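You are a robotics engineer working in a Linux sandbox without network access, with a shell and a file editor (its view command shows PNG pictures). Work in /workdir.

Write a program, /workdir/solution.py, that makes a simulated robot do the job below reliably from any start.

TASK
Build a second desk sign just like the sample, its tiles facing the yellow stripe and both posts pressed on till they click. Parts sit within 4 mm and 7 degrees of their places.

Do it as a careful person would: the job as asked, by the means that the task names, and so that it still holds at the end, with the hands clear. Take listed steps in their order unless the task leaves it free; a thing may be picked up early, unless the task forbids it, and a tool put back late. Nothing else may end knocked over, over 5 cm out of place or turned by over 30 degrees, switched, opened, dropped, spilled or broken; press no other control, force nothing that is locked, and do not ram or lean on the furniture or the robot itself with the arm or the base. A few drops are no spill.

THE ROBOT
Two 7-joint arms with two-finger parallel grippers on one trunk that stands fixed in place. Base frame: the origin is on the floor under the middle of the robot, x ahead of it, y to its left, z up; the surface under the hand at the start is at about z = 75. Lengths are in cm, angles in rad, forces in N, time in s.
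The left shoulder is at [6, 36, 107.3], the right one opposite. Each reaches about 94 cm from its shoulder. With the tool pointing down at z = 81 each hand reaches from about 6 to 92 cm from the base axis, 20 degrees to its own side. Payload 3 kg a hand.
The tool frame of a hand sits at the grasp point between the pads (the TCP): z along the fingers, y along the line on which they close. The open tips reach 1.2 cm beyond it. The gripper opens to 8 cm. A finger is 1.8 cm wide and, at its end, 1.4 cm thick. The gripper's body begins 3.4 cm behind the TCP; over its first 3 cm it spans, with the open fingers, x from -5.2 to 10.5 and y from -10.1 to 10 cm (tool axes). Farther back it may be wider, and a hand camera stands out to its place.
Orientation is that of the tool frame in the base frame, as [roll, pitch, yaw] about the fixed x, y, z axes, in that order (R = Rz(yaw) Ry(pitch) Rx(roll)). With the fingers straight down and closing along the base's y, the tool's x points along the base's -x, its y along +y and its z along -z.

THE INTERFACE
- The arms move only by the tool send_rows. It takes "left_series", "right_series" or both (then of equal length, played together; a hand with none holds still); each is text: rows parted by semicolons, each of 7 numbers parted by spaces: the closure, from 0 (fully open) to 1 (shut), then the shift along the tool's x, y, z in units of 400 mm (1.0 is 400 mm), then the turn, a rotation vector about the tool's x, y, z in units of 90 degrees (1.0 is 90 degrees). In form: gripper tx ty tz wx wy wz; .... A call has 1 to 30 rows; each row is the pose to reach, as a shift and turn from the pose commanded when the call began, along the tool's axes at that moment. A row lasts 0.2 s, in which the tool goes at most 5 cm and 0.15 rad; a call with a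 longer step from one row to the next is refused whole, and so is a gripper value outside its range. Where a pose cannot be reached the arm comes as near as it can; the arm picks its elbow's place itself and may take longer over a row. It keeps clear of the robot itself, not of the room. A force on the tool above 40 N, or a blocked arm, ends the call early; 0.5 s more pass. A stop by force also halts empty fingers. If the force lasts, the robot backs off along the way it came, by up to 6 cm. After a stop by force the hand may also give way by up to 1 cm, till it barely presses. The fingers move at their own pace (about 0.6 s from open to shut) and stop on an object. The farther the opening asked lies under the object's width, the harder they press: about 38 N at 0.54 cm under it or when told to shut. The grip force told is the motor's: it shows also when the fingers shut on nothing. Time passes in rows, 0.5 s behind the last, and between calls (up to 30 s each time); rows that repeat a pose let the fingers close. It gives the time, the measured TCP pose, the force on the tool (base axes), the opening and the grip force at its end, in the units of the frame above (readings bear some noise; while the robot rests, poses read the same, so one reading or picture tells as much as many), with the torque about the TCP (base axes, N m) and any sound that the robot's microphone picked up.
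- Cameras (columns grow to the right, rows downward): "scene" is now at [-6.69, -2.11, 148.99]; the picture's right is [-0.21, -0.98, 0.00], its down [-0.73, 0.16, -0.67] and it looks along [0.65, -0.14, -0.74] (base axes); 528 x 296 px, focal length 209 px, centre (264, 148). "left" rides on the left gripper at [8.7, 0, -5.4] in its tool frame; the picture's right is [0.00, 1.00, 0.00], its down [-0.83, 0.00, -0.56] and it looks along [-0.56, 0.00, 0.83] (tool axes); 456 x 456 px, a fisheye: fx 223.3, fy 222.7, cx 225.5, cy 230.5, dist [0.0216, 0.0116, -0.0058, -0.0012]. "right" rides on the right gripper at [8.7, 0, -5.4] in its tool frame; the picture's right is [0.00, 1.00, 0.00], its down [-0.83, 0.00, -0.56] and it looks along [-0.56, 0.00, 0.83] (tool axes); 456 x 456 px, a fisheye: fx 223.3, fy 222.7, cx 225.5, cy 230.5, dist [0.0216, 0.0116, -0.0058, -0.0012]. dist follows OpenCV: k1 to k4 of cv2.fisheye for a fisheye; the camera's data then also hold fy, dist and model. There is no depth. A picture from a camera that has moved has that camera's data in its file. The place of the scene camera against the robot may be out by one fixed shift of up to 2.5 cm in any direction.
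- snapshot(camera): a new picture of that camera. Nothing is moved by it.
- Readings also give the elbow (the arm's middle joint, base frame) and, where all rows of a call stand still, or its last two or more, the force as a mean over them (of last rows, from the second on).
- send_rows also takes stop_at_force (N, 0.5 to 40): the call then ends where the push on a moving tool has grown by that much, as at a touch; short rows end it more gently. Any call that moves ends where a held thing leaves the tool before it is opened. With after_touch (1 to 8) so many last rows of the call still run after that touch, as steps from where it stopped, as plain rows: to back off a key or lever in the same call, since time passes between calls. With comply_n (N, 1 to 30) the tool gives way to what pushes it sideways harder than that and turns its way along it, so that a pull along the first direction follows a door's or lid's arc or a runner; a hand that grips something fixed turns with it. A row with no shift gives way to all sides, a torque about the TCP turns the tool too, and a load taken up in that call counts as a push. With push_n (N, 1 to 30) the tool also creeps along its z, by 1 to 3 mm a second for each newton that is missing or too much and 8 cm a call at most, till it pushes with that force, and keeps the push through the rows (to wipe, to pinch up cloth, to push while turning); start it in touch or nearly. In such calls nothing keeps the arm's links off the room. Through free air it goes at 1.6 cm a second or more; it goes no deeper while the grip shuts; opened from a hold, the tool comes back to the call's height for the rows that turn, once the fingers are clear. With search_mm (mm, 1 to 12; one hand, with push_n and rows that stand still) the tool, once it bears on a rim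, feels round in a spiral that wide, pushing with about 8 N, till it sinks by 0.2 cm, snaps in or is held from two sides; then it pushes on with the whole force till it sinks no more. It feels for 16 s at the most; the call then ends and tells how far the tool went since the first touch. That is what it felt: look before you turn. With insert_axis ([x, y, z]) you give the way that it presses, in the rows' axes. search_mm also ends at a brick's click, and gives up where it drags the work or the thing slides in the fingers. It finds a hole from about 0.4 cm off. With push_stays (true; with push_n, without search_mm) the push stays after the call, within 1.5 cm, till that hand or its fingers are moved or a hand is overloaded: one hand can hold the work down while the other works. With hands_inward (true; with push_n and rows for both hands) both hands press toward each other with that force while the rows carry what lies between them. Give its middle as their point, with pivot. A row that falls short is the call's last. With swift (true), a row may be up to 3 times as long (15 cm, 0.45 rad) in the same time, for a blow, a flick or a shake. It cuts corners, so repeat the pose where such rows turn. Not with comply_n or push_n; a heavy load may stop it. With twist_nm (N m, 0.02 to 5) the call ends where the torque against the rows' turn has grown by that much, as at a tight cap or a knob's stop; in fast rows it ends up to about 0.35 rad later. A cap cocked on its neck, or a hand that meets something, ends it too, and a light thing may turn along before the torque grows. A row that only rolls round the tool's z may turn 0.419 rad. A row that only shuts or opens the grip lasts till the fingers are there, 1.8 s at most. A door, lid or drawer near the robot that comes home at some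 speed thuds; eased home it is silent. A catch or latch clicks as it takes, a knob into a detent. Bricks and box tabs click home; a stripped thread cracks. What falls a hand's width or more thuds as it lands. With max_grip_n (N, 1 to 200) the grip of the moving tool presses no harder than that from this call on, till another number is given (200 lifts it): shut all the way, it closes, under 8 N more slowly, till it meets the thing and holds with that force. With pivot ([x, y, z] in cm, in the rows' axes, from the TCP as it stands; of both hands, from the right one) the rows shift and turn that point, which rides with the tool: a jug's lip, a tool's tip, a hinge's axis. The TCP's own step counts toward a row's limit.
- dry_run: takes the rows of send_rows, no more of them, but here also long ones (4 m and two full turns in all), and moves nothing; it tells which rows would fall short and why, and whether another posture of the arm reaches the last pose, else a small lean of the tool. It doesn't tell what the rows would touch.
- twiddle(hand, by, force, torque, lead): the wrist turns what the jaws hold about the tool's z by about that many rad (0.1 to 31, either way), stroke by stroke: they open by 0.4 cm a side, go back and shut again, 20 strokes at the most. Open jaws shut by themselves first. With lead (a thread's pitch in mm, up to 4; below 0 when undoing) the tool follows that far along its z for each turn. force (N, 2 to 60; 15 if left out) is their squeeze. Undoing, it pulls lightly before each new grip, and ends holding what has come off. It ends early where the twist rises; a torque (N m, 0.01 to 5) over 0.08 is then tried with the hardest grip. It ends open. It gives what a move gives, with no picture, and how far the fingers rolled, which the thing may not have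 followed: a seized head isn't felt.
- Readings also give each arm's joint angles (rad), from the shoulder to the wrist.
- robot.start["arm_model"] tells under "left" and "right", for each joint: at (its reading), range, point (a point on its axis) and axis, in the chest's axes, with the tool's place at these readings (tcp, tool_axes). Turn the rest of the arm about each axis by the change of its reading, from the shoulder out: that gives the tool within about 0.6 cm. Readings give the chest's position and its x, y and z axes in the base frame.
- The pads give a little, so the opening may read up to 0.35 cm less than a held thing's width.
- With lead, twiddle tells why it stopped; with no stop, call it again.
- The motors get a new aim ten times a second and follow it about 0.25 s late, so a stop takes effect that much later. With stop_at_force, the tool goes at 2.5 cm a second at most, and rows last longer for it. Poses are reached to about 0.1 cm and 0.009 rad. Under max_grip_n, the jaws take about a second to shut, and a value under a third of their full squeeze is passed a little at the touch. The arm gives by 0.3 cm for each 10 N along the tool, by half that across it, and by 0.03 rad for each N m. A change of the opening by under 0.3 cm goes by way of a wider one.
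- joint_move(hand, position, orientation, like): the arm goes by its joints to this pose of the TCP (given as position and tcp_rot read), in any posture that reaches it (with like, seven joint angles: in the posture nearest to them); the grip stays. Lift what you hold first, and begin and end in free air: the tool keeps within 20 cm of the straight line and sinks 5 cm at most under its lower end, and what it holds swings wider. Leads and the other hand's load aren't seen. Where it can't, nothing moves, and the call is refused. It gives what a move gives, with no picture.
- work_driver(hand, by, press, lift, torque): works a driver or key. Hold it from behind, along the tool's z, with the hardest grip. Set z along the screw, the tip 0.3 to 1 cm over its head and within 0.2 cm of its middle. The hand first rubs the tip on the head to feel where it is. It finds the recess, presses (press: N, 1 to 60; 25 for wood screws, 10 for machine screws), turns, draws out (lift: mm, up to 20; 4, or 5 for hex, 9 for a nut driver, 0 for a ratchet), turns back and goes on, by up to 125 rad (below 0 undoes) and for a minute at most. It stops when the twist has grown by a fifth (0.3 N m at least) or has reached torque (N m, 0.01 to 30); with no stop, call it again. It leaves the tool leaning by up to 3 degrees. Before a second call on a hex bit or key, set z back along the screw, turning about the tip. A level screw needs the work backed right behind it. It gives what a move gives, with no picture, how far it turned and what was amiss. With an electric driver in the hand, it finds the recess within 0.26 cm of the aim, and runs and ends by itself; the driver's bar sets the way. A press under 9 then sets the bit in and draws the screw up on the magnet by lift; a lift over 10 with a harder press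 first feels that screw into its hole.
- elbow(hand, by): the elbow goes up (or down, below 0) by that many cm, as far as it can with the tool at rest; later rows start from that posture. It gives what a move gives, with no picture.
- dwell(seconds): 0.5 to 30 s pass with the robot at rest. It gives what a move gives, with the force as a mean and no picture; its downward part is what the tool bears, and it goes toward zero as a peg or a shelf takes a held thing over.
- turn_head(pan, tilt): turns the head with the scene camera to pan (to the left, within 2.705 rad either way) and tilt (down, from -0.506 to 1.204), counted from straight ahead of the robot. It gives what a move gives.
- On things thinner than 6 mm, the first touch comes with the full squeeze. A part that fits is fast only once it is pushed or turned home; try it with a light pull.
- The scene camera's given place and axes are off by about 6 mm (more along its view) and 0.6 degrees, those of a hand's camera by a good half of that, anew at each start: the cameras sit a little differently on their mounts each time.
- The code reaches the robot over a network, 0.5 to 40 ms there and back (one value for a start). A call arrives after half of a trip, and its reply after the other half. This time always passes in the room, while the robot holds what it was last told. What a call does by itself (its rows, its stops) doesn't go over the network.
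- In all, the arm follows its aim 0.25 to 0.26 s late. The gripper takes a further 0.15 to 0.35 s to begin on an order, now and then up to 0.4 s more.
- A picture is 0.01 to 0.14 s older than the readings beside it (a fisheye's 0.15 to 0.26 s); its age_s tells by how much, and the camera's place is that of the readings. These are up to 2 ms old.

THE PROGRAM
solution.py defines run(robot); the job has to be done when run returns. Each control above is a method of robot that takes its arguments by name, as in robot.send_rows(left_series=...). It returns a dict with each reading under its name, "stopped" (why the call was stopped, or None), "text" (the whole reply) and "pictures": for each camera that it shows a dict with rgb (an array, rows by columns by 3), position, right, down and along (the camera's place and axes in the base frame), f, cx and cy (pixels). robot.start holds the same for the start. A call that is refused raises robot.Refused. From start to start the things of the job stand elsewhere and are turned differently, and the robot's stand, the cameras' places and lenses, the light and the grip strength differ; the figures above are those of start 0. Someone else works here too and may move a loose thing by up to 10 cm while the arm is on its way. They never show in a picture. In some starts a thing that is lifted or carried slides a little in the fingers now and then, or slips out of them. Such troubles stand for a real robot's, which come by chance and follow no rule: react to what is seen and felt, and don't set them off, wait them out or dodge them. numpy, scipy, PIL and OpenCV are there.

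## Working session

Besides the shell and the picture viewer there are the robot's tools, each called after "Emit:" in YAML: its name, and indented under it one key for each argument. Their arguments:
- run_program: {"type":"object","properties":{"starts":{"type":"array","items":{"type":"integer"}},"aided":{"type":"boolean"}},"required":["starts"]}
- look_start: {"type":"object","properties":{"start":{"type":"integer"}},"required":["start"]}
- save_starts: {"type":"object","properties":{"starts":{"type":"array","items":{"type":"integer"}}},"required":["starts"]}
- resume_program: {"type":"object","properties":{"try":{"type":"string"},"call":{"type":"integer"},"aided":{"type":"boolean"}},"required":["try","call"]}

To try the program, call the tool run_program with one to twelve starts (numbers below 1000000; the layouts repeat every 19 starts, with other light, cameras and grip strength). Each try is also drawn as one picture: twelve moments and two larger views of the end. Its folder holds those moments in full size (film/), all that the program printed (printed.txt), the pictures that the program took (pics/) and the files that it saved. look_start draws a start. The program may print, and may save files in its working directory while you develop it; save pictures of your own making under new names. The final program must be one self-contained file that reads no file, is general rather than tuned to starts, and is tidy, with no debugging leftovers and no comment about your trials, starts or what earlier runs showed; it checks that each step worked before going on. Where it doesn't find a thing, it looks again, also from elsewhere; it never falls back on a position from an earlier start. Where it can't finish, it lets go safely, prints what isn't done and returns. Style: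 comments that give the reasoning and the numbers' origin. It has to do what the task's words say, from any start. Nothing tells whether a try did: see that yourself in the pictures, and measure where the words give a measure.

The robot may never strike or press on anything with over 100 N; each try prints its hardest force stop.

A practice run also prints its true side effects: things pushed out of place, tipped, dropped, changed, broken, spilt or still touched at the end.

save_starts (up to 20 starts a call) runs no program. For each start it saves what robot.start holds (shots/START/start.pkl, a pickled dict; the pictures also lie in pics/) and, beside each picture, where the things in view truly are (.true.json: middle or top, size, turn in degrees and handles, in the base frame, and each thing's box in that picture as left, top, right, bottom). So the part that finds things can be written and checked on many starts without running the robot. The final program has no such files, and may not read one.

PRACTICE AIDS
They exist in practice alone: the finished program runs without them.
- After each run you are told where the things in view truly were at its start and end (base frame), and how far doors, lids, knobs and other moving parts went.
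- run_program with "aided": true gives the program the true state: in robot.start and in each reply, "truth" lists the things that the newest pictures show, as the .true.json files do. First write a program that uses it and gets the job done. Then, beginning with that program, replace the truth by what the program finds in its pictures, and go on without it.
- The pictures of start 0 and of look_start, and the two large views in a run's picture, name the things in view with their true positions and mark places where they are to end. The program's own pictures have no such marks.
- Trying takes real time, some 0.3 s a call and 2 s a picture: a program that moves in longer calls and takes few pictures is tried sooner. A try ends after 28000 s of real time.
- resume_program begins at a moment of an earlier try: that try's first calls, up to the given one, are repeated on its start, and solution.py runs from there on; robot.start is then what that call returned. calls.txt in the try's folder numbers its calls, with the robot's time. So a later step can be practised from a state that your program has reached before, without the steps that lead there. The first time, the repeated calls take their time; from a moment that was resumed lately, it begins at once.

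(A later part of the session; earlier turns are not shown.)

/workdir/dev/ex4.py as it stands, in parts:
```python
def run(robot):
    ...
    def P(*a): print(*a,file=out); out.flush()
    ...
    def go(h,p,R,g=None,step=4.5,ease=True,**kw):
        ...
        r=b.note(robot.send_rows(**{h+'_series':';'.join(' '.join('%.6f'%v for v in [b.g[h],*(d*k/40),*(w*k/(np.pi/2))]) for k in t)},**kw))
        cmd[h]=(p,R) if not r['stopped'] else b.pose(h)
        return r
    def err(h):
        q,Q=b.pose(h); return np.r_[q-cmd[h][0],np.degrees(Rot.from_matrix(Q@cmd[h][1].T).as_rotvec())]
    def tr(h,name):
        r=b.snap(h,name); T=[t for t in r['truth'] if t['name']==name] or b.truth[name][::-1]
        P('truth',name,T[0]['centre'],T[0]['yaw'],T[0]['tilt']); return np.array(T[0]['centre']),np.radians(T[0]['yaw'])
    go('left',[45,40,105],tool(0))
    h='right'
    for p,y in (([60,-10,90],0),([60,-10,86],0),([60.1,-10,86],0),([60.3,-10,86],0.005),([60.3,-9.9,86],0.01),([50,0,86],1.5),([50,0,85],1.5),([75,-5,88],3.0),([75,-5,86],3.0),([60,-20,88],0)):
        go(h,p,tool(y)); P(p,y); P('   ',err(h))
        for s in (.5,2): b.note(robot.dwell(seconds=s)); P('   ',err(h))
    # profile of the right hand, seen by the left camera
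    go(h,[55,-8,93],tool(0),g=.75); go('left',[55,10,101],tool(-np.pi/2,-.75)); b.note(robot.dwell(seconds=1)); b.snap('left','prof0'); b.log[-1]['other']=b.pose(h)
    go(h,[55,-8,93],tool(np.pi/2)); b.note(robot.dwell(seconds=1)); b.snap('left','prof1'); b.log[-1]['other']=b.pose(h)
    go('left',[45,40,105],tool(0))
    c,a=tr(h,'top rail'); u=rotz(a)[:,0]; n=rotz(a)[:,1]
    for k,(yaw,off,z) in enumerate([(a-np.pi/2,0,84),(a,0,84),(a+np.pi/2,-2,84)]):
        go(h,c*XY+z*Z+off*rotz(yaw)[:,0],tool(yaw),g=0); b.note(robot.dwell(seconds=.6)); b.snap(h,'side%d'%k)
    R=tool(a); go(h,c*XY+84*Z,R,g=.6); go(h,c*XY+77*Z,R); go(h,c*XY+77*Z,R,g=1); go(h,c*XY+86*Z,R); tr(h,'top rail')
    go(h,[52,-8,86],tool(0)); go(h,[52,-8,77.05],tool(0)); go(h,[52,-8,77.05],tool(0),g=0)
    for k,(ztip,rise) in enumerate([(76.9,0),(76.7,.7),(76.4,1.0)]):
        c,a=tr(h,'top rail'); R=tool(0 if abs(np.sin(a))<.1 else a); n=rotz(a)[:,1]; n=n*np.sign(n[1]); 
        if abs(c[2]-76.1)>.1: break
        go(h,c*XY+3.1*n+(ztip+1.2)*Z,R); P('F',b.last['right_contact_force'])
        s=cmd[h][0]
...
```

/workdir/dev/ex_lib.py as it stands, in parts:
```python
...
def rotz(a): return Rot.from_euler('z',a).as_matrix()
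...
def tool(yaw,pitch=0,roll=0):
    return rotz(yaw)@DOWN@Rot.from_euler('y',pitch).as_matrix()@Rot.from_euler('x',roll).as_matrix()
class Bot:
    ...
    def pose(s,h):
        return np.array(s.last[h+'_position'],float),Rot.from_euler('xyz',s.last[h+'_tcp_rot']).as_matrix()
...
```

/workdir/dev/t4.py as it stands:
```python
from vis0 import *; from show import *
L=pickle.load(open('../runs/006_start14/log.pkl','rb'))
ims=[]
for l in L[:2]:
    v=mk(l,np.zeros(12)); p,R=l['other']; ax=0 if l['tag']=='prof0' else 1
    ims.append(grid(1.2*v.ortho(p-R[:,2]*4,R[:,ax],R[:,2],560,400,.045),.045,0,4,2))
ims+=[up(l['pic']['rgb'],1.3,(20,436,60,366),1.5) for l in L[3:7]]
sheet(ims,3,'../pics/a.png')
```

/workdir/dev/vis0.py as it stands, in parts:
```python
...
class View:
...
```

Emit:
run_program:
  starts: [14]
  aided: true

```text
start 14: the program ran to its end; ended at 126 s after 78 calls; force stops 0; side effects: none; picture: runs/006_start14/film.png
truly, at the start (base frame, cm): sign foot middle [61.3, 1.2, 76.5], turned 160.0 degrees; number eight tile middle [58.3, 32.4, 79.0], turned -97.0 degrees; number two tile middle [56.7, 19.3, 79.0], turned -97.0 degrees; arrow tile middle [66.7, 31.3, 79.0], turned -97.0 degrees; number four tile middle [65.8, 24.8, 79.0], turned -97.0 degrees; top rail middle [67.6, -23.5, 76.1], turned 76.0 degrees; sign post middle [44.7, -10.2, 77.7], turned -54.0 degrees; sign post middle [53.2, -36.0, 77.7], turned -164.0 degrees; number three tile middle [57.5, 25.8, 79.0], turned -97.0 degrees; number six tile middle [65.0, 18.2, 79.0], turned -97.0 degrees; tile holder middle [61.7, 25.3, 76.1], turned -97.0 degrees; post holder middle [53.5, -22.7, 76.0], turned -91.0 degrees; clear tape roll middle [80.1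, -12.2, 75.6], turned -90.0 degrees; sample sign middle [84.1, -28.8, 80.2], turned -83.0 degrees; empty tape core middle [82.2, 3.4, 78.7], turned 100.0 degrees; tape dispenser middle [81.2, 3.7, 77.6], turned -90.0 degrees
truly, at the end (base frame, cm): sign foot middle [61.4, 1.8, 76.5], turned 157.0 degrees; number eight tile middle [58.3, 32.4, 79.0], turned -97.0 degrees; number two tile middle [56.7, 19.3, 79.0], turned -97.0 degrees; arrow tile middle [66.7, 31.3, 79.0], turned -97.0 degrees; number four tile middle [65.8, 24.8, 79.0], turned -97.0 degrees; top rail middle [52.2, -5.0, 76.1], turned -1.0 degrees; sign post middle [44.7, -10.2, 77.7], turned -54.0 degrees; sign post middle [53.2, -36.0, 77.7], turned -164.0 degrees; number six tile middle [65.0, 18.2, 79.0], turned -97.0 degrees; post holder middle [53.8, -22.7, 76.0], turned -91.0 degrees; number three tile middle [57.5, 25.8, 79.0], turned -97.0 degrees; tile holder middle [61.7, 25.3, 76.1], turned -97.0 degrees; tape dispenser middle [81.2, 3.7, 77.6], turned -90.0 degrees; empty tape core middle [82.2, 3.4, 78.7], turned 100.0 degrees; tape spindle middle [82.2, 3.7, 78.7], turned 90.0 degrees; clear tape roll middle [80.1, -12.2, 75.6], turned -90.0 degrees
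truly, parts that move: tape end slides from 0 (shut) to 90 (open) mm: 0 at the start, 0 to 0 on the way, 0 at the end
```

```bash
cd /workdir/runs/006_start14; cat out.txt; cd /workdir/dev; sed -i 's/005_start14/006_start14/' t4.py; python3 t4.py
```

```text
[60, -10, 90] 0
    [-0.06   0.     0.08  -0.091  0.    -0.034]
    [-0.06   0.     0.06  -0.034  0.    -0.034]
    [-0.06   0.     0.06  -0.034  0.    -0.034]
[60, -10, 86] 0
    [-0.03   0.02   0.09  -0.034 -0.115 -0.034]
    [-0.03   0.     0.05  -0.034  0.    -0.034]
    [-0.03   0.     0.05  -0.034  0.    -0.034]
[60.1, -10, 86] 0
    [-0.04   0.01   0.04  -0.034  0.    -0.034]
    [-0.03   0.02   0.04  -0.034  0.    -0.034]
    [-0.03   0.02   0.04  -0.034  0.    -0.034]
[60.3, -10, 86] 0.005
    [-0.04  -0.01   0.06  -0.034 -0.     0.206]
    [-0.04  -0.01   0.05  -0.034 -0.     0.206]
    [-0.04  -0.01   0.05  -0.034 -0.     0.206]
[60.3, -9.9, 86] 0.01
    [-0.01   0.01   0.04  -0.034 -0.    -0.081]
    [-0.01   0.     0.04  -0.034 -0.    -0.081]
    [-0.01   0.     0.04  -0.034 -0.    -0.081]
[50, 0, 86] 1.5
    [-0.02  -0.02   0.    -0.002 -0.034 -0.023]
    [-0.02  -0.03   0.    -0.002 -0.023 -0.138]
    [-0.02  -0.03   0.01  -0.002 -0.023 -0.138]
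[50, 0, 85] 1.5
    [ 0.    -0.     0.04  -0.002 -0.023 -0.138]
    [-0.01  -0.01   0.04  -0.002 -0.023 -0.138]
    [-0.01  -0.     0.04  -0.002 -0.023 -0.138]
[75, -5, 88] 3.0
    [-0.02   0.06   0.04   0.22   0.084 -0.195]
    [-0.02   0.05   0.03   0.22   0.084 -0.31 ]
    [-0.02   0.05   0.03   0.22   0.084 -0.31 ]
[75, -5, 86] 3.0
    [-0.02   0.03   0.07   0.22   0.084 -0.195]
    [-0.03   0.03   0.03   0.22   0.084 -0.31 ]
    [-0.03   0.03   0.03   0.22   0.084 -0.31 ]
[60, -20, 88] 0
    [-0.05  -0.05   0.03   0.091  0.114 -0.206]
    [-0.04  -0.03   0.03   0.091 -0.    -0.091]
    [-0.04  -0.04   0.03   0.091 -0.    -0.091]
truth top rail [67.6, -23.5, 76.1] 76.0 90
truth top rail [67.5, -23.6, 84.7] 76.0 89
truth top rail [51.9, -8.0, 76.1] 0.0 90
F [-0.1, -1.8, 0.4]
  push 0 1 [51.9, -7.5, 76.1] 0.0 90 [0.5, 0.7, 0.8] None
  push 0 2 [52.0, -7.0, 76.1] 1.0 90 [-0.4, -0.1, 0.2] None
  push 0 3 [51.9, -6.6, 76.1] 0.0 90 [-0.3, -0.8, 0.7] None
  push 0 4 [52.0, -6.1, 76.1] 0.0 90 [-0.2, -0.5, 0.7] None
truth top rail [52.0, -6.1, 76.1] 0.0 90
F [0.5, -0.2, 0.2]
  push 1 1 [52.0, -5.7, 76.1] 0.0 90 [0.0, 0.0, -0.7] None
  push 1 2 [52.0, -5.1, 76.1] -2.0 90 [0.0, 0.5, 0.0] None
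  push 1 3 [52.0, -5.1, 76.1] -2.0 90 [-0.9, 0.1, 1.1] None
  push 1 4 [52.0, -5.1, 76.1] -2.0 90 [-0.8, -4.2, 1.1] None
truth top rail [52.0, -5.1, 76.1] -2.0 90
F [1.7, 1.3, 13.1]
  push 2 1 [52.2, -5.5, 76.1] -2.0 90 [0.2, -3.0, 8.0] None
  push 2 2 [52.2, -5.0, 76.1] -1.0 90 [1.9, -4.0, 1.5] None
  push 2 3 [52.2, -5.0, 76.1] -1.0 90 [1.0, -4.5, -0.9] None
  push 2 4 [52.2, -5.0, 76.1] -1.0 90 [0.4, -6.3, 3.2] None
truth top rail [52.2, -5.0, 76.1] -1.0 90
```

View /workdir/pics/a.png

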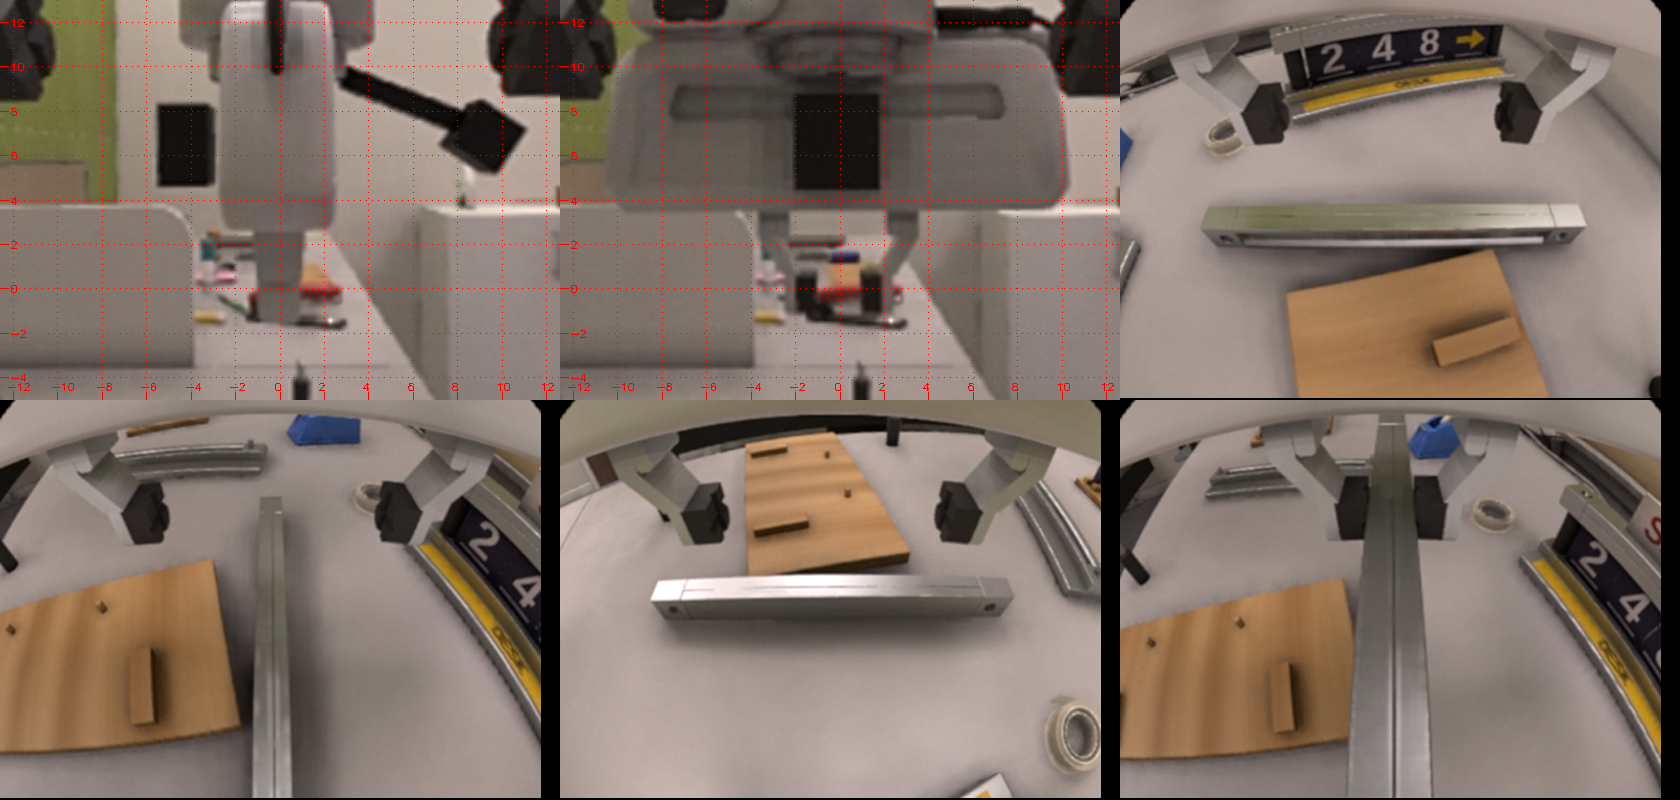

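```bash
cd /workdir
python3 - <<'E'
s=open('dev/ex4.py').read()
head=s[:s.index("    go('left',[45,40,105],tool(0))\n    h='right'")]
open('dev/ex_head.py','w').write(head)
open('dev/ex5.py','w').write(head+'''    h='right'
    d=[.2,.35,.5,.7][int(robot.start['pictures']['right']['rgb'].sum())%4]; P('d',d)
    c,a=tr(h,'top rail'); n=-rotz(a)[:,1]; R=tool(a)
    s=c*XY+n*(0.8-d+1.4)
    go(h,s+90*Z,R,g=1); go(h,s+79*Z,R); r=go(h,s+77.8*Z,R,step=.1,ease=False,stop_at_force=2.5); P(b.pose(h)[0],r['right_contact_force'],r['stopped'])
    s[2]=b.pose(h)[0][2]-.12; go(h,s,R)
    for y,z in ((.4,0),(.8,0),(1.2,-.12),(1.5,-.4),(1.7,-.6)):
        go(h,s+n*y+Z*z,R,step=.1,ease=False); t=[t for t in b.last['truth'] if t['name']=='top rail'][0]; P('  push',y,t['centre'],t['yaw'],t['tilt'],b.last['right_contact_force'],b.last.get('heard'))
    go(h,cmd[h][0]+6*Z,R); tr(h,'top rail')
''')
E
cat dev/ex_lib.py dev/ex5.py > solution.py
```

```text
(no output)
```

Emit:
run_program:
  starts: [14,33,52]
  aided: true

```text
start 14: the program ran to its end; ended at 16 s after 12 calls; force stops 0; side effects: none; picture: runs/007_start14/film.png
truly, at the start (base frame, cm): sign foot middle [61.3, 1.2, 76.5], turned 160.0 degrees; number eight tile middle [58.3, 32.4, 79.0], turned -97.0 degrees; number two tile middle [56.7, 19.3, 79.0], turned -97.0 degrees; arrow tile middle [66.7, 31.3, 79.0], turned -97.0 degrees; number four tile middle [65.8, 24.8, 79.0], turned -97.0 degrees; top rail middle [67.6, -23.5, 76.1], turned 76.0 degrees; sign post middle [44.7, -10.2, 77.7], turned -54.0 degrees; sign post middle [53.2, -36.0, 77.7], turned -164.0 degrees; number three tile middle [57.5, 25.8, 79.0], turned -97.0 degrees; number six tile middle [65.0, 18.2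, 79.0], turned -97.0 degrees; tile holder middle [61.7, 25.3, 76.1], turned -97.0 degrees; post holder middle [53.5, -22.7, 76.0], turned -91.0 degrees; clear tape roll middle [80.1, -12.2, 75.6], turned -90.0 degrees; sample sign middle [84.1, -28.8, 80.2], turned -83.0 degrees; empty tape core middle [82.2, 3.4, 78.7], turned 100.0 degrees; tape dispenser middle [81.2, 3.7, 77.6], turned -90.0 degrees
truly, at the end (base frame, cm): sign foot middle [61.3, 1.2, 76.5], turned 160.0 degrees; number eight tile middle [58.3, 32.4, 79.0], turned -97.0 degrees; number two tile middle [56.7, 19.3, 79.0], turned -97.0 degrees; arrow tile middle [66.7, 31.3, 79.0], turned -97.0 degrees; number four tile middle [65.8, 24.8, 79.0], turned -97.0 degrees; top rail middle [68.3, -23.7, 75.8], turned 76.0 degrees; sign post middle [44.7, -10.2, 77.7], turned -54.0 degrees; sign post middle [53.2, -36.0, 77.7], turned -164.0 degrees; sample sign middle [84.1, -28.8, 80.2], turned -83.0 degrees; clear tape roll middle [80.1, -12.2, 75.6], turned -90.0 degrees; post holder middle [53.5, -22.7, 76.0], turned -91.0 degrees; number three tile middle [57.5, 25.8, 79.0], turned -97.0 degrees; number six tile middle [65.0, 18.2, 79.0], turned -97.0 degrees; tile holder middle [61.7, 25.3, 76.1], turned -97.0 degrees; tape dispenser middle [81.2, 3.7, 77.6], turned -90.0 degrees; cable flap middle [106.0, -10.0, 76.7], turned to 27.0 degrees (shut 0.0, open 100.0)
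truly, parts that move: cable flap turns from 0 (shut) to 100 (open) degrees: 27 at the start, 27 to 27 on the way, 27 at the end

start 33: the program ran to its end; ended at 16 s after 12 calls; force stops 0; side effects: none; picture: runs/007_start33/film.png
truly, at the start (base frame, cm): sign foot middle [61.3, 1.2, 76.5], turned 160.0 degrees; number eight tile middle [58.3, 32.3, 79.0], turned -97.0 degrees; number two tile middle [56.7, 19.2, 79.0], turned -97.0 degrees; arrow tile middle [66.7, 31.3, 79.0], turned -97.0 degrees; number four tile middle [65.9, 24.8, 79.0], turned -97.0 degrees; top rail middle [67.5, -23.6, 76.1], turned 76.0 degrees; sign post middle [44.7, -10.2, 77.7], turned -54.0 degrees; sign post middle [53.2, -36.0, 77.7], turned -164.0 degrees; post holder middle [53.5, -22.7, 76.0], turned -91.0 degrees; number three tile middle [57.5, 25.8, 79.0], turned -97.0 degrees; number six tile middle [65.1, 18.2, 79.0], turned -97.0 degrees; tile holder middle [61.7, 25.3, 76.1], turned -97.0 degrees; clear tape roll middle [80.1, -12.2, 75.6], turned -90.0 degrees; empty tape core middle [82.2, 3.3, 78.7], turned 100.0 degrees; tape spindle middle [82.2, 3.7, 78.7], turned 90.0 degrees; tape dispenser middle [81.2, 3.7, 77.6], turned -90.0 degrees
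truly, at the end (base frame, cm): sign foot middle [61.3, 1.2, 76.5], turned 160.0 degrees; number eight tile middle [58.3, 32.3, 79.0], turned -97.0 degrees; number two tile middle [56.7, 19.2, 79.0], turned -97.0 degrees; arrow tile middle [66.7, 31.3, 79.0], turned -97.0 degrees; number four tile middle [65.9, 24.8, 79.0], turned -97.0 degrees; top rail middle [67.2, -23.5, 76.1], turned 76.0 degrees; sign post middle [44.7, -10.2, 77.7], turned -54.0 degrees; sign post middle [53.2, -36.0, 77.7], turned -164.0 degrees; sample sign middle [84.1, -28.8, 80.2], turned -83.0 degrees; clear tape roll middle [80.1, -12.2, 75.6], turned -90.0 degrees; post holder middle [53.5, -22.7, 76.0], turned -91.0 degrees; number three tile middle [57.5, 25.8, 79.0], turned -97.0 degrees; empty tape core middle [82.2, 3.3, 78.7], turned 100.0 degrees; tape spindle middle [82.2, 3.7, 78.7], turned 90.0 degrees; tape dispenser middle [81.2, 3.7, 77.6], turned -90.0 degrees; number six tile middle [65.1, 18.2, 79.0], turned -97.0 degrees

start 52: the program ran to its end; ended at 16 s after 12 calls; force stops 0; side effects: none; picture: runs/007_start52/film.png
truly, at the start (base frame, cm): sign foot middle [61.3, 1.2, 76.5], turned 160.0 degrees; number eight tile middle [58.3, 32.4, 79.0], turned -97.0 degrees; number two tile middle [56.7, 19.3, 79.0], turned -97.0 degrees; arrow tile middle [66.7, 31.3, 79.0], turned -97.0 degrees; number four tile middle [65.8, 24.8, 79.0], turned -97.0 degrees; top rail middle [67.6, -23.5, 76.1], turned 76.0 degrees; sign post middle [44.7, -10.2, 77.7], turned -54.0 degrees; sign post middle [53.2, -36.0, 77.7], turned -164.0 degrees; number three tile middle [57.5, 25.8, 79.0], turned -97.0 degrees; number six tile middle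 [65.0, 18.2, 79.0], turned -97.0 degrees; tile holder middle [61.7, 25.3, 76.1], turned -97.0 degrees; post holder middle [53.5, -22.7, 76.0], turned -91.0 degrees; clear tape roll middle [80.1, -12.2, 75.6], turned -90.0 degrees; empty tape core middle [82.2, 3.4, 78.7], turned 100.0 degrees; tape dispenser middle [81.2, 3.7, 77.6], turned -90.0 degrees
truly, at the end (base frame, cm): sign foot middle [61.3, 1.2, 76.5], turned 160.0 degrees; number eight tile middle [58.3, 32.4, 79.0], turned -97.0 degrees; number two tile middle [56.7, 19.3, 79.0], turned -97.0 degrees; arrow tile middle [66.7, 31.3, 79.0], turned -97.0 degrees; number four tile middle [65.8, 24.8, 79.0], turned -97.0 degrees; top rail middle [68.4, -23.8, 75.8], turned 76.0 degrees; sign post middle [44.7, -10.2, 77.7], turned -54.0 degrees; sign post middle [53.2, -36.0, 77.7], turned -164.0 degrees; sample sign middle [84.1, -28.8, 80.2], turned -83.0 degrees; clear tape roll middle [80.1, -12.2, 75.6], turned -90.0 degrees; post holder middle [53.5, -22.7, 76.0], turned -91.0 degrees; number three tile middle [57.5, 25.8, 79.0], turned -97.0 degrees; number six tile middle [65.0, 18.2, 79.0], turned -97.0 degrees; tile holder middle [61.7, 25.3, 76.1], turned -97.0 degrees; tape dispenser middle [81.2, 3.7, 77.6], turned -90.0 degrees; cable flap middle [106.0, -10.0, 76.7], turned to 27.0 degrees (shut 0.0, open 100.0)
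truly, parts that move: cable flap turns from 0 (shut) to 100 (open) degrees: 27 at the start, 27 to 27 on the way, 27 at the end
```

```bash
cd /workdir/runs; cat 00[789]*/out.txt | cut -c1-120
```

```text
d 0.5
truth top rail [67.6, -23.5, 76.1] 76.0 90
[ 69.24 -23.94  78.42] [0.2, 0.7, -0.5] stopped in row 9 (right hand): the force on the tool changed by as much as was a
  push 0.4 [67.8, -23.6, 76.2] 76.0 101 [-0.7, -1.2, 4.4] None
  push 0.8 [68.0, -23.6, 76.3] 76.0 109 [-0.1, -1.2, 2.5] None
  push 1.2 [68.3, -23.7, 76.3] 76.0 122 [0.7, -1.4, 2.5] None
  push 1.5 [68.3, -23.7, 75.8] 76.0 180 [-0.1, -0.3, -0.2] None
  push 1.7 [68.3, -23.7, 75.8] 76.0 180 [-0.6, -0.2, 1.1] None
truth top rail [68.3, -23.7, 75.8] 76.0 180
d 0.2
truth top rail [67.5, -23.6, 76.1] 76.0 90
[ 69.43 -24.07  78.4 ] [-0.2, 0.0, 0.3] stopped in row 10 (right hand): the force on the tool changed by as much as was 
  push 0.4 [67.8, -23.6, 76.2] 76.0 101 [0.2, 0.6, 2.6] None
  push 0.8 [68.0, -23.7, 76.3] 76.0 112 [1.6, 0.7, 2.6] None
  push 1.2 [67.5, -23.6, 76.2] 76.0 91 [-0.1, -0.4, 0.8] None
  push 1.5 [67.2, -23.5, 76.1] 76.0 90 [-0.5, -0.2, 0.7] None
  push 1.7 [67.2, -23.5, 76.1] 76.0 90 [0.1, -0.6, -0.4] None
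truth top rail [67.2, -23.5, 76.1] 76.0 90
d 0.35
truth top rail [67.6, -23.5, 76.1] 76.0 90
[ 69.44 -23.92  78.41] [0.4, -0.5, -0.4] stopped in row 8 (right hand): the force on the tool changed by as much as was 
  push 0.4 [67.6, -23.7, 76.2] 76.0 97 [-0.6, -1.0, 4.0] None
  push 0.8 [67.9, -23.7, 76.3] 76.0 108 [0.7, 1.6, 1.3] None
  push 1.2 [68.1, -23.7, 76.3] 76.0 122 [-0.1, -0.1, 1.2] None
  push 1.5 [68.4, -23.8, 75.8] 76.0 180 [-0.3, -0.1, -1.2] None
  push 1.7 [68.4, -23.8, 75.8] 76.0 180 [0.3, 0.5, -0.1] None
truth top rail [68.4, -23.8, 75.8] 76.0 180
```

```bash
cd /workdir
cat > dev/m1_core.py <<'E'
import cv2
import numpy as np
from scipy import ndimage
from scipy.optimize import least_squares
from scipy.spatial.transform import Rotation

EX, EY, EZ = np.eye(3)
FLAT = np.array([1.0, 1.0, 0.0])


class Trouble(Exception):
    """A step did not work out; the caller may look again and retry."""


# --------------------------------------------------------------------------
# Rigid frames (cm, rad)
# --------------------------------------------------------------------------

def turn(vector):
    """Rotation matrix of a rotation vector."""
    return cv2.Rodrigues(np.asarray(vector, float))[0]


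def turn_of(matrix):
    """Rotation vector of a rotation matrix."""
    return Rotation.from_matrix(matrix).as_rotvec()


def wrap(angle):
    return (angle + np.pi) % (2 * np.pi) - np.pi


def unit(v):
    return v / (np.linalg.norm(v, axis=-1, keepdims=True) + 1e-12)


def heading(yaw):
    return np.array([np.cos(yaw), np.sin(yaw), 0.0])


def bearing(v):
    return np.arctan2(v[1], v[0])


def gap(a, b):
    """Horizontal distance of two points."""
    return np.hypot(a[0] - b[0], a[1] - b[1])


class Pose:
    """A frame: origin p, axes in the columns of R."""

    def __init__(self, p, R=np.eye(3)):
        self.p, self.R = np.array(p, float), np.array(R, float)

    @staticmethod
    def level(p, yaw):
        return Pose(p, turn(yaw * EZ))

    @property
    def yaw(self):
        return bearing(self.R[:, 0])

    def out(self, points):
        """Points of this frame in the outer frame."""
        return np.asarray(points, float) @ self.R.T + self.p

    def into(self, points):
        return (np.asarray(points, float) - self.p) @ self.R

    def __mul__(self, other):
        return Pose(self.out(other.p), self.R @ other.R)

    def inverse(self):
        return Pose(-self.p @ self.R, self.R.T)

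    def nudged(self, six):
        """Shifted and turned along its own axes."""
        return self * Pose(six[:3], turn(six[3:]))


class Stance(Pose):
    """A tool pose. At yaw 0, pitch 0 the fingers point down and the camera looks along the
    base's x; a positive pitch, about the closing line, raises the camera's side."""

    def __init__(self, p, yaw, pitch=0.0):
        super().__init__(p, turn(yaw * EZ) @ np.diag([-1.0, 1.0, -1.0]) @ turn(pitch * EY))
        self.facing, self.pitch = yaw, pitch

    def moved(self, by):
        return Stance(self.p + by, self.facing, self.pitch)

    def at_height(self, z):
        return self.moved((z - self.p[2]) * EZ)
E
cat > dev/m3_hand.py <<'E'


# --------------------------------------------------------------------------
# One arm
# --------------------------------------------------------------------------

class Hand:
    """Moves one arm and keeps track of the pose that was last commanded."""

    def __init__(self, robot, name):
        self.robot, self.name = robot, name
        self.side = 1 if name == "left" else -1
        self.model = {k: np.array(v) for k, v in robot.start["arm_model"][name].items()}
        self.chest = np.array(robot.start["chest position"])
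        self.shoulder = self.chest + self.model["point"][0]
        self.reply = robot.start
        self.closure = 0.0
        self.camera_fix = np.zeros(6)
        self.aim = self.measured()
        self.stance = Stance(self.aim.p, self.near_yaw(self.aim.p, bearing(-self.aim.R[:, 0])))

    def read(self, what):
        return self.reply[f"{self.name}_{what}"]

    def measured(self):
        return Pose(self.read("position"), Rotation.from_euler("xyz", self.read("tcp_rot")).as_matrix())

    def near_yaw(self, p, yaw):
        """The yaw, by whole turns, that lies nearest the middle of the last joint's range."""
        middle = bearing(p - self.shoulder) - 0.78 * self.side
        return middle + wrap(yaw - middle)

    def forward(self, q):
        """Tool pose, joint points and joint axes at the joint angles q."""
        frame, points, axes = Pose(self.chest), [], []
        for point, axis, change in zip(self.model["point"], self.model["axis"], q - self.model["at"]):
            points.append(frame.out(point))
            axes.append(frame.R @ axis)
            R = turn(axis * change)
            frame = frame * Pose(point - R @ point, R)
        return frame * Pose(self.model["tcp"], self.model["tool_axes"].T), np.array(points), np.array(axes)

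    def slack(self, stance):
        """How freely the arm takes a stance with its elbow up: the least distance of a joint
        from its stop or of the elbow from being straight (rad); below 0 if it can't."""
        azimuth = bearing(stance.p - self.shoulder)
        yaw = self.near_yaw(stance.p, stance.facing)
        q = np.array([-self.side * azimuth, 0.4, 0.0, 1.8, 0.0, 0.95, self.side * (yaw - azimuth)])
        for _ in range(30):
            tool, points, axes = self.forward(q)
            # Lengths count in units of 30 cm, so that they weigh about as much as angles.
            miss = np.r_[(stance.p - tool.p) / 30, turn_of(stance.R @ tool.R.T)]
            if np.linalg.norm(miss) < 2e-3:
                low, high = self.model["range"].T
                # The elbow is straight at 0.47 rad; the wrist housing is 6.5 cm in radius.
                return min((q - low).min(), (high - q).min(), q[3] - 0.47, (points[5, 2] - DESK - 13) / 10)
            J = np.vstack([np.cross(axes, tool.p - points).T / 30, axes.T])
            J[:, 2] *= 0.2
            step = J.T @ np.linalg.solve(J @ J.T + 1e-3 * np.eye(6), miss)
            step[2] *= 0.2
            q = q + step / max(1.0, np.abs(step).max() / 0.5)
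        return -1.0

    def reaches(self, stance, spare=0.15):
        return self.slack(stance) > spare

    def play(self, poses, **options):
        """Send tool poses as rows, in the units of send_rows."""
        rows = []
        for pose in poses:
            step = self.aim.inverse() * pose
            rows.append(" ".join(f"{v:.6f}" for v in [self.closure, *step.p / 40, *turn_of(step.R) / (np.pi / 2)]))
        self.reply = self.robot.send_rows(**{f"{self.name}_series": ";".join(rows)}, **options)
        self.sounds.append(self.reply.get("heard") or "")
        if not self.reply["stopped"]:
            self.aim = poses[-1]
            return False
        # After a stop the command lies where the tool got to.
        self.aim = self.measured()
        self.stance = Stance(self.aim.p, self.stance.facing, self.stance.pitch)
        return True

    def move(self, goal, pace=4.0, guard=None):
        """Go straight to a stance, `pace` cm a row at most. With a guard (N) it ends at a
        touch and returns True; without one, a stop is trouble."""
        start, yaw = self.stance, self.near_yaw(goal.p, goal.facing)
        shift, spin, tilt = goal.p - self.aim.p, yaw - start.facing, goal.pitch - start.pitch
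        rows = max(np.linalg.norm(shift) / pace, np.hypot(spin, tilt) / 0.13)
        # Free moves start and end softly (top speed 1.5 times the mean) and rest for two rows,
        # which brings the tool within 0.5 mm and lets the late picture catch up.
        share = np.linspace(0, 1, max(1, int(np.ceil(rows * (1.0 if guard else 1.5)))) + 1)[1:]
        if not guard:
            share = np.r_[share ** 2 * (3 - 2 * share), 1, 1]
        path = [Stance(self.aim.p + t * shift, start.facing + t * spin, start.pitch + t * tilt) for t in share]
        while path:
            # A call takes 30 rows; less than half a turn keeps its rotation vectors unambiguous.
            part = [s for s in path[:30] if abs(s.facing - self.stance.facing) < 2.6]
            path = path[len(part):]
            if self.play(part, **({"stop_at_force": guard} if guard else {})):
                done = np.argmin([np.linalg.norm(s.p - self.aim.p) + 10 * np.linalg.norm(s.R - self.aim.R) for s in part])
                self.stance = Stance(self.aim.p, part[done].facing, part[done].pitch)
                if guard:
                    return True
                raise Trouble(f"the {self.name} arm was stopped: {self.reply['stopped']}")
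            self.stance = part[-1]
        return False

    def shift(self, by, **options):
        return self.move(self.stance.moved(by), **options)

    def set_opening(self, width, **options):
        """Open or shut the fingers (cm) and return the opening that they came to."""
        self.closure = float(np.clip(1 - width / 8, 0, 1))
        self.play([self.aim], **options)
        return self.read("opening")

    def anchor(self):
        """At rest in free air, take the reading for the command: the next move then makes up
        for what the arm sags or lags."""
        self.aim = self.measured()

    def look(self):
        picture = self.robot.snapshot(camera=self.name)["pictures"][self.name]
        return View(picture, self)
E
python3 - <<'E'
import sys; sys.path.insert(0,'dev')
s=open('dev/m3_hand.py').read().replace("        self.closure = 0.0\n","        self.closure = 0.0\n        self.sounds = []\n")
open('dev/m3_hand.py','w').write(s)
exec(open('dev/m1_core.py').read()); DESK=75; exec(s)
import pickle,time
class R: start=pickle.load(open('shots/0/start.pkl','rb'))
for n in('left','right'):
    h=Hand(R,n); q=h.model['at'].copy()
    for j in (0,6):
        q2=q.copy(); q2[j]+=.1; t=h.forward(q2)[0]; print(n,j,t.p.round(1),round(bearing(-t.R[:,0]),2))
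    t=time.time()
    for r in (40,60,74,77,79,81): print(r,[round(float(h.slack(Stance(h.shoulder*FLAT+[r,0,81],np.radians(y)))),2) for y in range(-180,180,45)],[round(float(h.slack(Stance(h.shoulder*FLAT+[r,0,77],0,p))),2) for p in (-.8,-.4,.4,.8)])
    print((time.time()-t)/72)
    print(Stance([0,0,0],0,.3).R.round(2))
E
```

```text
left 0 [ 58.7  18.6 102.3] -0.1
left 6 [ 60.2  23.9 102.3] 0.1
40 [0.32, 0.32, 0.32, 0.32, 0.32, 0.32, 0.32, -0.28] [-0.68, 0.02, 0.62, 0.94]
60 [0.51, 1.02, 1.02, 1.02, 1.02, 1.02, 0.51, -0.28] [-0.29, 0.44, 0.92, 0.53]
74 [0.51, 0.8, 0.8, 0.8, 0.8, 0.8, 0.51, -0.28] [-0.29, 0.47, -1.0, -1.0]
77 [0.51, 0.63, 0.63, 0.63, 0.63, 0.63, 0.51, -0.28] [-0.29, 0.47, -1.0, -1.0]
79 [0.41, 0.41, 0.41, 0.41, 0.41, 0.41, 0.41, -0.28] [-0.29, 0.46, -1.0, -1.0]
81 [-1.0, -1.0, -1.0, -1.0, -1.0, -1.0, -1.0, -1.0] [-0.29, 0.46, -1.0, -1.0]
0.0024007591936323377
[[-0.96  0.   -0.3 ]
 [ 0.    1.    0.  ]
 [ 0.3   0.   -0.96]]
right 0 [ 50.2 -23.3  99.3] 0.1
right 6 [ 51.2 -27.8  99.3] -0.1
40 [0.32, -0.28, 0.32, 0.32, 0.32, 0.32, 0.32, 0.32] [-0.68, 0.02, 0.62, 0.94]
60 [0.51, -0.28, 0.51, 1.02, 1.02, 1.02, 1.02, 1.02] [-0.29, 0.44, 0.92, 0.54]
74 [0.51, -0.28, 0.51, 0.8, 0.8, 0.8, 0.8, 0.8] [-0.29, 0.47, -1.0, -1.0]
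77 [0.51, -0.28, 0.51, 0.63, 0.63, 0.63, 0.63, 0.63] [-0.29, 0.47, -1.0, -1.0]
79 [0.41, -0.28, 0.41, 0.41, 0.41, 0.41, 0.41, 0.41] [-0.29, 0.46, -1.0, -1.0]
81 [-1.0, -1.0, -1.0, -1.0, -1.0, -1.0, -1.0, -1.0] [-0.29, 0.46, -1.0, -1.0]
0.002484649419784546
[[-0.96  0.   -0.3 ]
 [ 0.    1.    0.  ]
 [ 0.3   0.   -0.96]]
```

```bash
cd /workdir; cat > dev/m2_view.py <<'E'


# --------------------------------------------------------------------------
# Pictures of the hand cameras
# --------------------------------------------------------------------------

DESK = 75.0

# The cameras' nominal mount in the tool frame, from the robot's description.
MOUNT = Pose([8.66, 0.0, -5.37], turn(turn_of([[0, -0.8268, -0.5625], [1, 0, 0], [0, -0.5625, 0.8268]])))


def corners(low, high):
    return np.array([[x, y, z] for x in (low[0], high[0]) for y in (low[1], high[1]) for z in (low[2], high[2])])


def pick_up(image, uv):
    """Bilinear samples of an image at pixel positions of any shape."""
    flat = np.asarray(uv, np.float32).reshape(-1, 2)
    wide = np.resize(flat, ((len(flat) + 999) // 1000, 1000, 2)) if len(flat) else np.zeros((1, 1000, 2), np.float32)
    values = cv2.remap(image, wide, None, cv2.INTER_LINEAR, borderMode=cv2.BORDER_CONSTANT)
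    return values.reshape(-1, *image.shape[2:])[:len(flat)].reshape(*np.shape(uv)[:-1], *image.shape[2:])


class View:
    """A fisheye picture and where it was taken. The camera's place comes from the tool's
    reading, the mount and the hand's calibration, which may improve after the picture."""

    def __init__(self, picture, hand):
        self.hand, self.tool, self.opening = hand, hand.measured(), hand.read("opening")
        self.focal = np.array([picture["f"], picture["fy"]])
        self.centre = np.array([picture["cx"], picture["cy"]])
        self.dist = picture["dist"]
        self.raw = picture["rgb"]
        self.prepare()

    @property
    def camera(self):
        return (self.tool * MOUNT).nudged(self.hand.camera_fix)

    def project(self, points, camera=None):
        q = (camera or self.camera).into(points)
        off = np.hypot(q[..., 0], q[..., 1]) + 1e-9
        angle = np.arctan2(off, q[..., 2])
        # The lens's polynomial holds inside the picture only; beyond it the angle is kept.
        a2, (k1, k2, k3, k4) = np.minimum(angle, 1.3) ** 2, self.dist
        bent = angle * (1 + a2 * (k1 + a2 * (k2 + a2 * (k3 + a2 * k4))))
        return q[..., :2] * (bent / off)[..., None] * self.focal + self.centre

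    def prepare(self):
        pass
E
cat > dev/ex6.py <<'E'
import pickle
def run(robot):
    out=open('out.txt','w'); log=[]; truth={}; track=[]
    def P(*a): print(*a,file=out); out.flush()
    np.set_printoptions(precision=2,suppress=True)
    class R2:
        start=robot.start
        def __getattr__(s,k):
            def f(**kw):
                r=getattr(robot,k)(**kw); seen={}
                for t in r.get('truth',[]): seen.setdefault(t['name'],[]).append(t)
                for n,T in seen.items():
                    if n!='sign post' or len(T)==2 or n not in truth: truth[n]=T
                    else:
                        old=truth[n]; j=np.argmin([gap(o['centre'],T[0]['centre']) for o in old]); truth[n]=[T[0]]+[o for i,o in enumerate(old) if i!=j or (len(old)==1 and gap(o['centre'],T[0]['centre'])>3)]
                track.append((k,state[0],{a:b for a,b in r.items() if a not in('pictures','text')}))
                return r
            return f
    state=['']; rb=R2(); H={n:Hand(rb,n) for n in('left','right')}; L,Rr=H['left'],H['right']
    def look(h,tag):
        v=h.look(); log.append(dict(tag=tag,hand=h.name,raw=v.raw,tool=(v.tool.p,v.tool.R),opening=v.opening,truth=pickle.loads(pickle.dumps(truth))))
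    def park(h): h.move(h.stance.at_height(max(h.stance.p[2],95))); h.move(Stance([42,42*h.side,104],0))
    def at(h,p,yaw,pitch=0):
        for k in range(12):
            s=Stance(p+unit((h.shoulder-p)*FLAT)*2*k,yaw,pitch)
            if h.reaches(s): return s
    def T(n,i=0): t=truth[n][i]; return np.array(t['centre']),np.radians(t['yaw']),t['tilt']
    def rel(h,yaw,p):
        return min((yaw,yaw+np.pi),key=lambda y:abs(h.near_yaw(p,y)-h.near_yaw(p,bearing(p-h.shoulder)-.3*h.side)))
    try:
        park(L); park(Rr); state[0]='survey'
        for h in (Rr,L):
            for x,y,yaw in ((56,30,0),(74,28,.5),(74,6,-.3),(56,5,-.9)):
                h.move(Stance([x,y*h.side,103],yaw*h.side*1.0,0.25)); look(h,'survey')
            park(h)
        c,a,_=T('sign foot'); state[0]='cal'
        for h in (L,Rr):
            az=bearing(c-h.shoulder)
            for yaw,pitch,fw in ((1.3,0,3),(0,-.35,-3),(-1.3,0,3),(-2.7,.2,4)):
                y=az+yaw*h.side; s=at(h,c*FLAT+fw*heading(y)+89*EZ,y,pitch)
                if s: h.move(s); look(h,'cal')
            if h is L:
                state[0]='holder'; c2,a2,_=T('tile holder'); n=heading(a2+np.pi/2)
                for fw in (-7,1):
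                    h.move(at(h,c2*FLAT+fw*n+89*EZ,a2+np.pi/2)); look(h,'holder')
                for name in ('number two tile','number four tile','number eight tile','arrow tile'):
                    state[0]='to '+name; p,a2,tilt=T(name); s=Stance(p*FLAT+88*EZ,a2)
                    if not h.reaches(s): continue
                    h.closure=.6; h.move(s); look(h,'over '+name); p,a2,tilt=T(name); s=Stance(p*FLAT+84*EZ,a2); h.move(s); look(h,'near '+name)
                    if gap(T(name)[0],p)>.3 or tilt>5: continue
                    h.move(s.at_height(80.4)); look(h,'at '+name); h.set_opening(0); look(h,'grip '+name); state[0]='hold '+name
                    h.move(s.at_height(88)); look(h,'held '+name); h.move(Stance([60,0,88],a2+.7)); look(h,'held '+name); h.move(s.at_height(88)); 
                    if h.read('opening')>.4: h.move(s.at_height(83)); h.move(s.at_height(80.3),pace=.3,guard=3)
                    state[0]='free'; h.set_opening(2.5); h.move(s.at_height(89))
                h.closure=0; park(h)
        h=Rr; state[0]='sample'; c,a,_=T('sample sign'); n=heading(a+np.pi/2)
        s=at(h,c*FLAT-[14,0,0]+91*EZ,bearing(n+EX),-.15); h.move(s); look(h,'sample')
        for i,t in enumerate(list(truth['sign post'])):
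            state[0]='to post'; p=np.array(t['centre']); y=bearing(p-h.shoulder); h.closure=.4
            s=at(h,p*FLAT+89*EZ,y+1.0); h.move(s); look(h,'post'); s=at(h,p*FLAT+86*EZ,y); h.move(s); look(h,'post')
            now=min(truth['sign post'],key=lambda q:gap(q['centre'],p))
            if gap(s.p,now['centre'])>.3 or now['tilt']>5 or gap(p,T('sample sign')[0])<22: continue
            z=p[2]-.1; h.move(s.at_height(z)); look(h,'at post'); h.set_opening(0); look(h,'grip post'); state[0]='hold sign post'
            h.move(s.at_height(88)); look(h,'held post'); h.move(Stance([60,-5,88],y+.7)); look(h,'held post'); h.move(s.at_height(88))
            if h.read('opening')>.4: h.move(s.at_height(z+1)); h.move(s.at_height(z-.1),pace=.2,guard=3)
            state[0]='free'; h.set_opening(4); h.move(s.at_height(89))
        state[0]='to rail'; c,a,tilt=T('top rail'); h.closure=0; y=rel(h,a,c)
        for dy,fw in ((-np.pi/2,0),(np.pi/2,0),(0,3)):
            s=at(h,c*FLAT+fw*heading(y+dy)+89*EZ,y+dy)
            if s: h.move(s); look(h,'rail')
        c,a,tilt=T('top rail'); y=rel(h,a,c); s=Stance(c*FLAT+88*EZ,y)
        if h.reaches(s) and gap(c,T('sample sign')[0])>18:
            h.closure=.55; h.move(s); z=c[2]+.7; h.move(s.at_height(z+4))
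            if not h.move(s.at_height(z),pace=.4,guard=4):
                h.set_opening(0); look(h,'grip rail'); state[0]='hold top rail'; h.move(s.at_height(88)); look(h,'held rail'); h.move(Stance([60,-5,88],y+.5)); look(h,'held rail'); h.move(s.at_height(88))
                if h.read('opening')>.4: h.move(s.at_height(z+2)); h.move(s.at_height(z),pace=.2,guard=3)
                state[0]='free'; h.set_opening(4)
            h.move(s.at_height(92)); look(h,'end')
    except Trouble as e: P(e)
    pickle.dump(log,open('log.pkl','wb')); pickle.dump(track,open('track.pkl','wb'))
E
cat dev/m1_core.py dev/m2_view.py dev/m3_hand.py dev/ex6.py > solution.py
```

```text
(no output)
```

Emit:
run_program:
  starts: [19,20]
  aided: true

```text
start 19: the program ran to its end; ended at 245 s after 167 calls; force stops 0; side effects: none; picture: runs/008_start19/film.png
truly, at the start (base frame, cm): sign foot middle [59.7, -15.8, 76.5], turned -84.0 degrees; number eight tile middle [55.9, 23.5, 79.0], turned -79.0 degrees; number two tile middle [58.4, 10.5, 79.0], turned -79.0 degrees; arrow tile middle [64.2, 25.1, 79.0], turned -79.0 degrees; number four tile middle [65.4, 18.6, 79.0], turned -79.0 degrees; top rail middle [60.6, -40.4, 77.0], turned 144.0 degrees; sign post middle [68.7, -13.1, 77.7], turned -90.0 degrees; sign post middle [51.9, -21.8, 77.7], turned 152.0 degrees; number three tile middle [57.2, 17.0, 79.0], turned -79.0 degrees; post holder middle [57.3, -35.4, 76.0], turned -94.0 degrees; number six tile middle [66.7, 12.1, 79.0], turned -79.0 degrees; tile holder middle [61.3, 17.8, 76.1], turned -79.0 degrees; sample sign middle [81.3, -38.0, 80.2], turned -69.0 degrees; front right aerial middle [87.0, 30.3, 82.0], turned to -16.2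 degrees (shut 0.0, open -75.0); clear tape roll middle [80.1, -22.2, 75.6], turned -90.0 degrees; network plug middle [87.6, 37.9, 77.9], turned -99.0 degrees
truly, at the end (base frame, cm): sign foot middle [59.7, -15.8, 76.5], turned -84.0 degrees; number eight tile middle [55.1, 23.3, 79.0], turned -76.0 degrees; number two tile middle [58.2, 10.5, 79.0], turned -76.0 degrees; arrow tile middle [63.2, 25.2, 79.0], turned -77.0 degrees; number four tile middle [64.8, 18.8, 79.0], turned -76.0 degrees; top rail middle [60.7, -40.4, 77.0], turned 144.0 degrees; sign post middle [81.7, -12.5, 75.8], turned 12.0 degrees; sign post middle [53.3, -23.2, 75.8], turned 36.0 degrees; post holder middle [57.3, -35.4, 76.0], turned -94.0 degrees; sample sign middle [81.3, -38.0, 80.2], turned -69.0 degrees; clear tape roll middle [80.1, -22.2, 75.6], turned -90.0 degrees; number three tile middle [56.6, 16.9, 79.0], turned -76.0 degrees; tile holder middle [60.7, 17.9, 76.1], turned -76.0 degrees; stapler arm middle [53.1, -80.0, 79.1], turned to -0.0 degrees (shut 0.0, open 9.0); empty tape core middle [82.2, -6.6, 78.7], turned 100.0 degrees; tape dispenser middle [81.2, -6.3, 77.6], turned -90.0 degrees
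truly, parts that move: front right aerial turns from 0 (shut) to -75 (open) degrees: -16.2 at the start, -16.2 to -16.2 on the way, -16.2 at the end; right aerial turns from 0 (shut) to -75 (open) degrees: -5.1 at the start, -5.1 to -5.1 on the way, -5.1 at the end; tape end slides from 0 (shut) to 90 (open) mm: 0 at the start, 0 to 0 on the way, 0 at the end; pairing button slides from 0 (shut) to 2 (open) mm: -0 at the start, -0 to -0 on the way, -0 at the end; stapler arm turns from 0 (shut) to 9 (open) degrees: -0 at the start, -0 to -0 on the way, -0 at the end

start 20: the program ran to its end; ended at 72 s after 42 calls; force stops 1, the hardest at 47 N; side effects: sg two is still touched; picture: runs/008_start20/film.png
truly, at the start (base frame, cm): sign foot middle [62.6, 8.3, 76.5], turned -161.0 degrees; number eight tile middle [67.2, 36.2, 79.0], turned -88.0 degrees; number two tile middle [67.6, 23.0, 79.0], turned -88.0 degrees; arrow tile middle [75.6, 36.5, 79.0], turned -88.0 degrees; number four tile middle [75.8, 29.9, 79.0], turned -88.0 degrees; top rail middle [82.5, -21.0, 76.1], turned -85.0 degrees; sign post middle [84.1, 5.0, 77.7], turned -26.0 degrees; sign post middle [71.5, -3.6, 77.7], turned -95.0 degrees; post holder middle [68.5, -20.0, 76.0], turned -90.0 degrees; number three tile middle [67.4, 29.6, 79.0], turned -88.0 degrees; tile holder middle [71.6, 29.7, 76.1], turned -88.0 degrees; number six tile middle [76.0, 23.3, 79.0], turned -88.0 degrees; clear tape roll middle [90.1, -7.2, 75.6], turned -90.0 degrees; sample sign middle [92.5, -23.9, 80.2], turned -106.0 degrees
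truly, at the end (base frame, cm): sign foot middle [62.6, 8.3, 76.5], turned -161.0 degrees; number eight tile middle [67.2, 36.2, 79.0], turned -88.0 degrees; number two tile middle [68.0, 23.0, 79.0], turned -88.0 degrees; arrow tile middle [75.6, 36.5, 79.0], turned -88.0 degrees; number four tile middle [75.8, 29.9, 79.0], turned -88.0 degrees; top rail middle [82.5, -21.0, 76.1], turned -85.0 degrees; sign post middle [84.1, 5.0, 77.7], turned -26.0 degrees; sign post middle [71.5, -3.6, 77.7], turned -95.0 degrees; number three tile middle [67.4, 29.6, 79.0], turned -88.0 degrees; tile holder middle [71.6, 29.7, 76.1], turned -88.0 degrees; number six tile middle [76.0, 23.3, 79.0], turned -88.0 degrees; tape dispenser middle [91.2, 8.7, 77.6], turned -90.0 degrees; tape spindle middle [92.2, 8.7, 78.7], turned 90.0 degrees; empty tape core middle [92.2, 8.3, 78.7], turned 100.0 degrees; front right aerial middle [97.0, 45.3, 82.0], turned to -16.2 degrees (shut 0.0, open -75.0); clear tape roll middle [90.1, -7.2, 75.6], turned -90.0 degrees
truly, parts that move: stapler arm turns from 0 (shut) to 9 (open) degrees: -0 at the start, -0 to -0 on the way, -0 at the end; front right aerial turns from 0 (shut) to -75 (open) degrees: -16.2 at the start, -16.2 to -16.2 on the way, -16.2 at the end; right aerial turns from 0 (shut) to -75 (open) degrees: -5.1 at the start, -5.1 to -5.1 on the way, -5.1 at the end; tape end slides from 0 (shut) to 90 (open) mm: 0 at the start, 0 to 0 on the way, 0 at the end
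```

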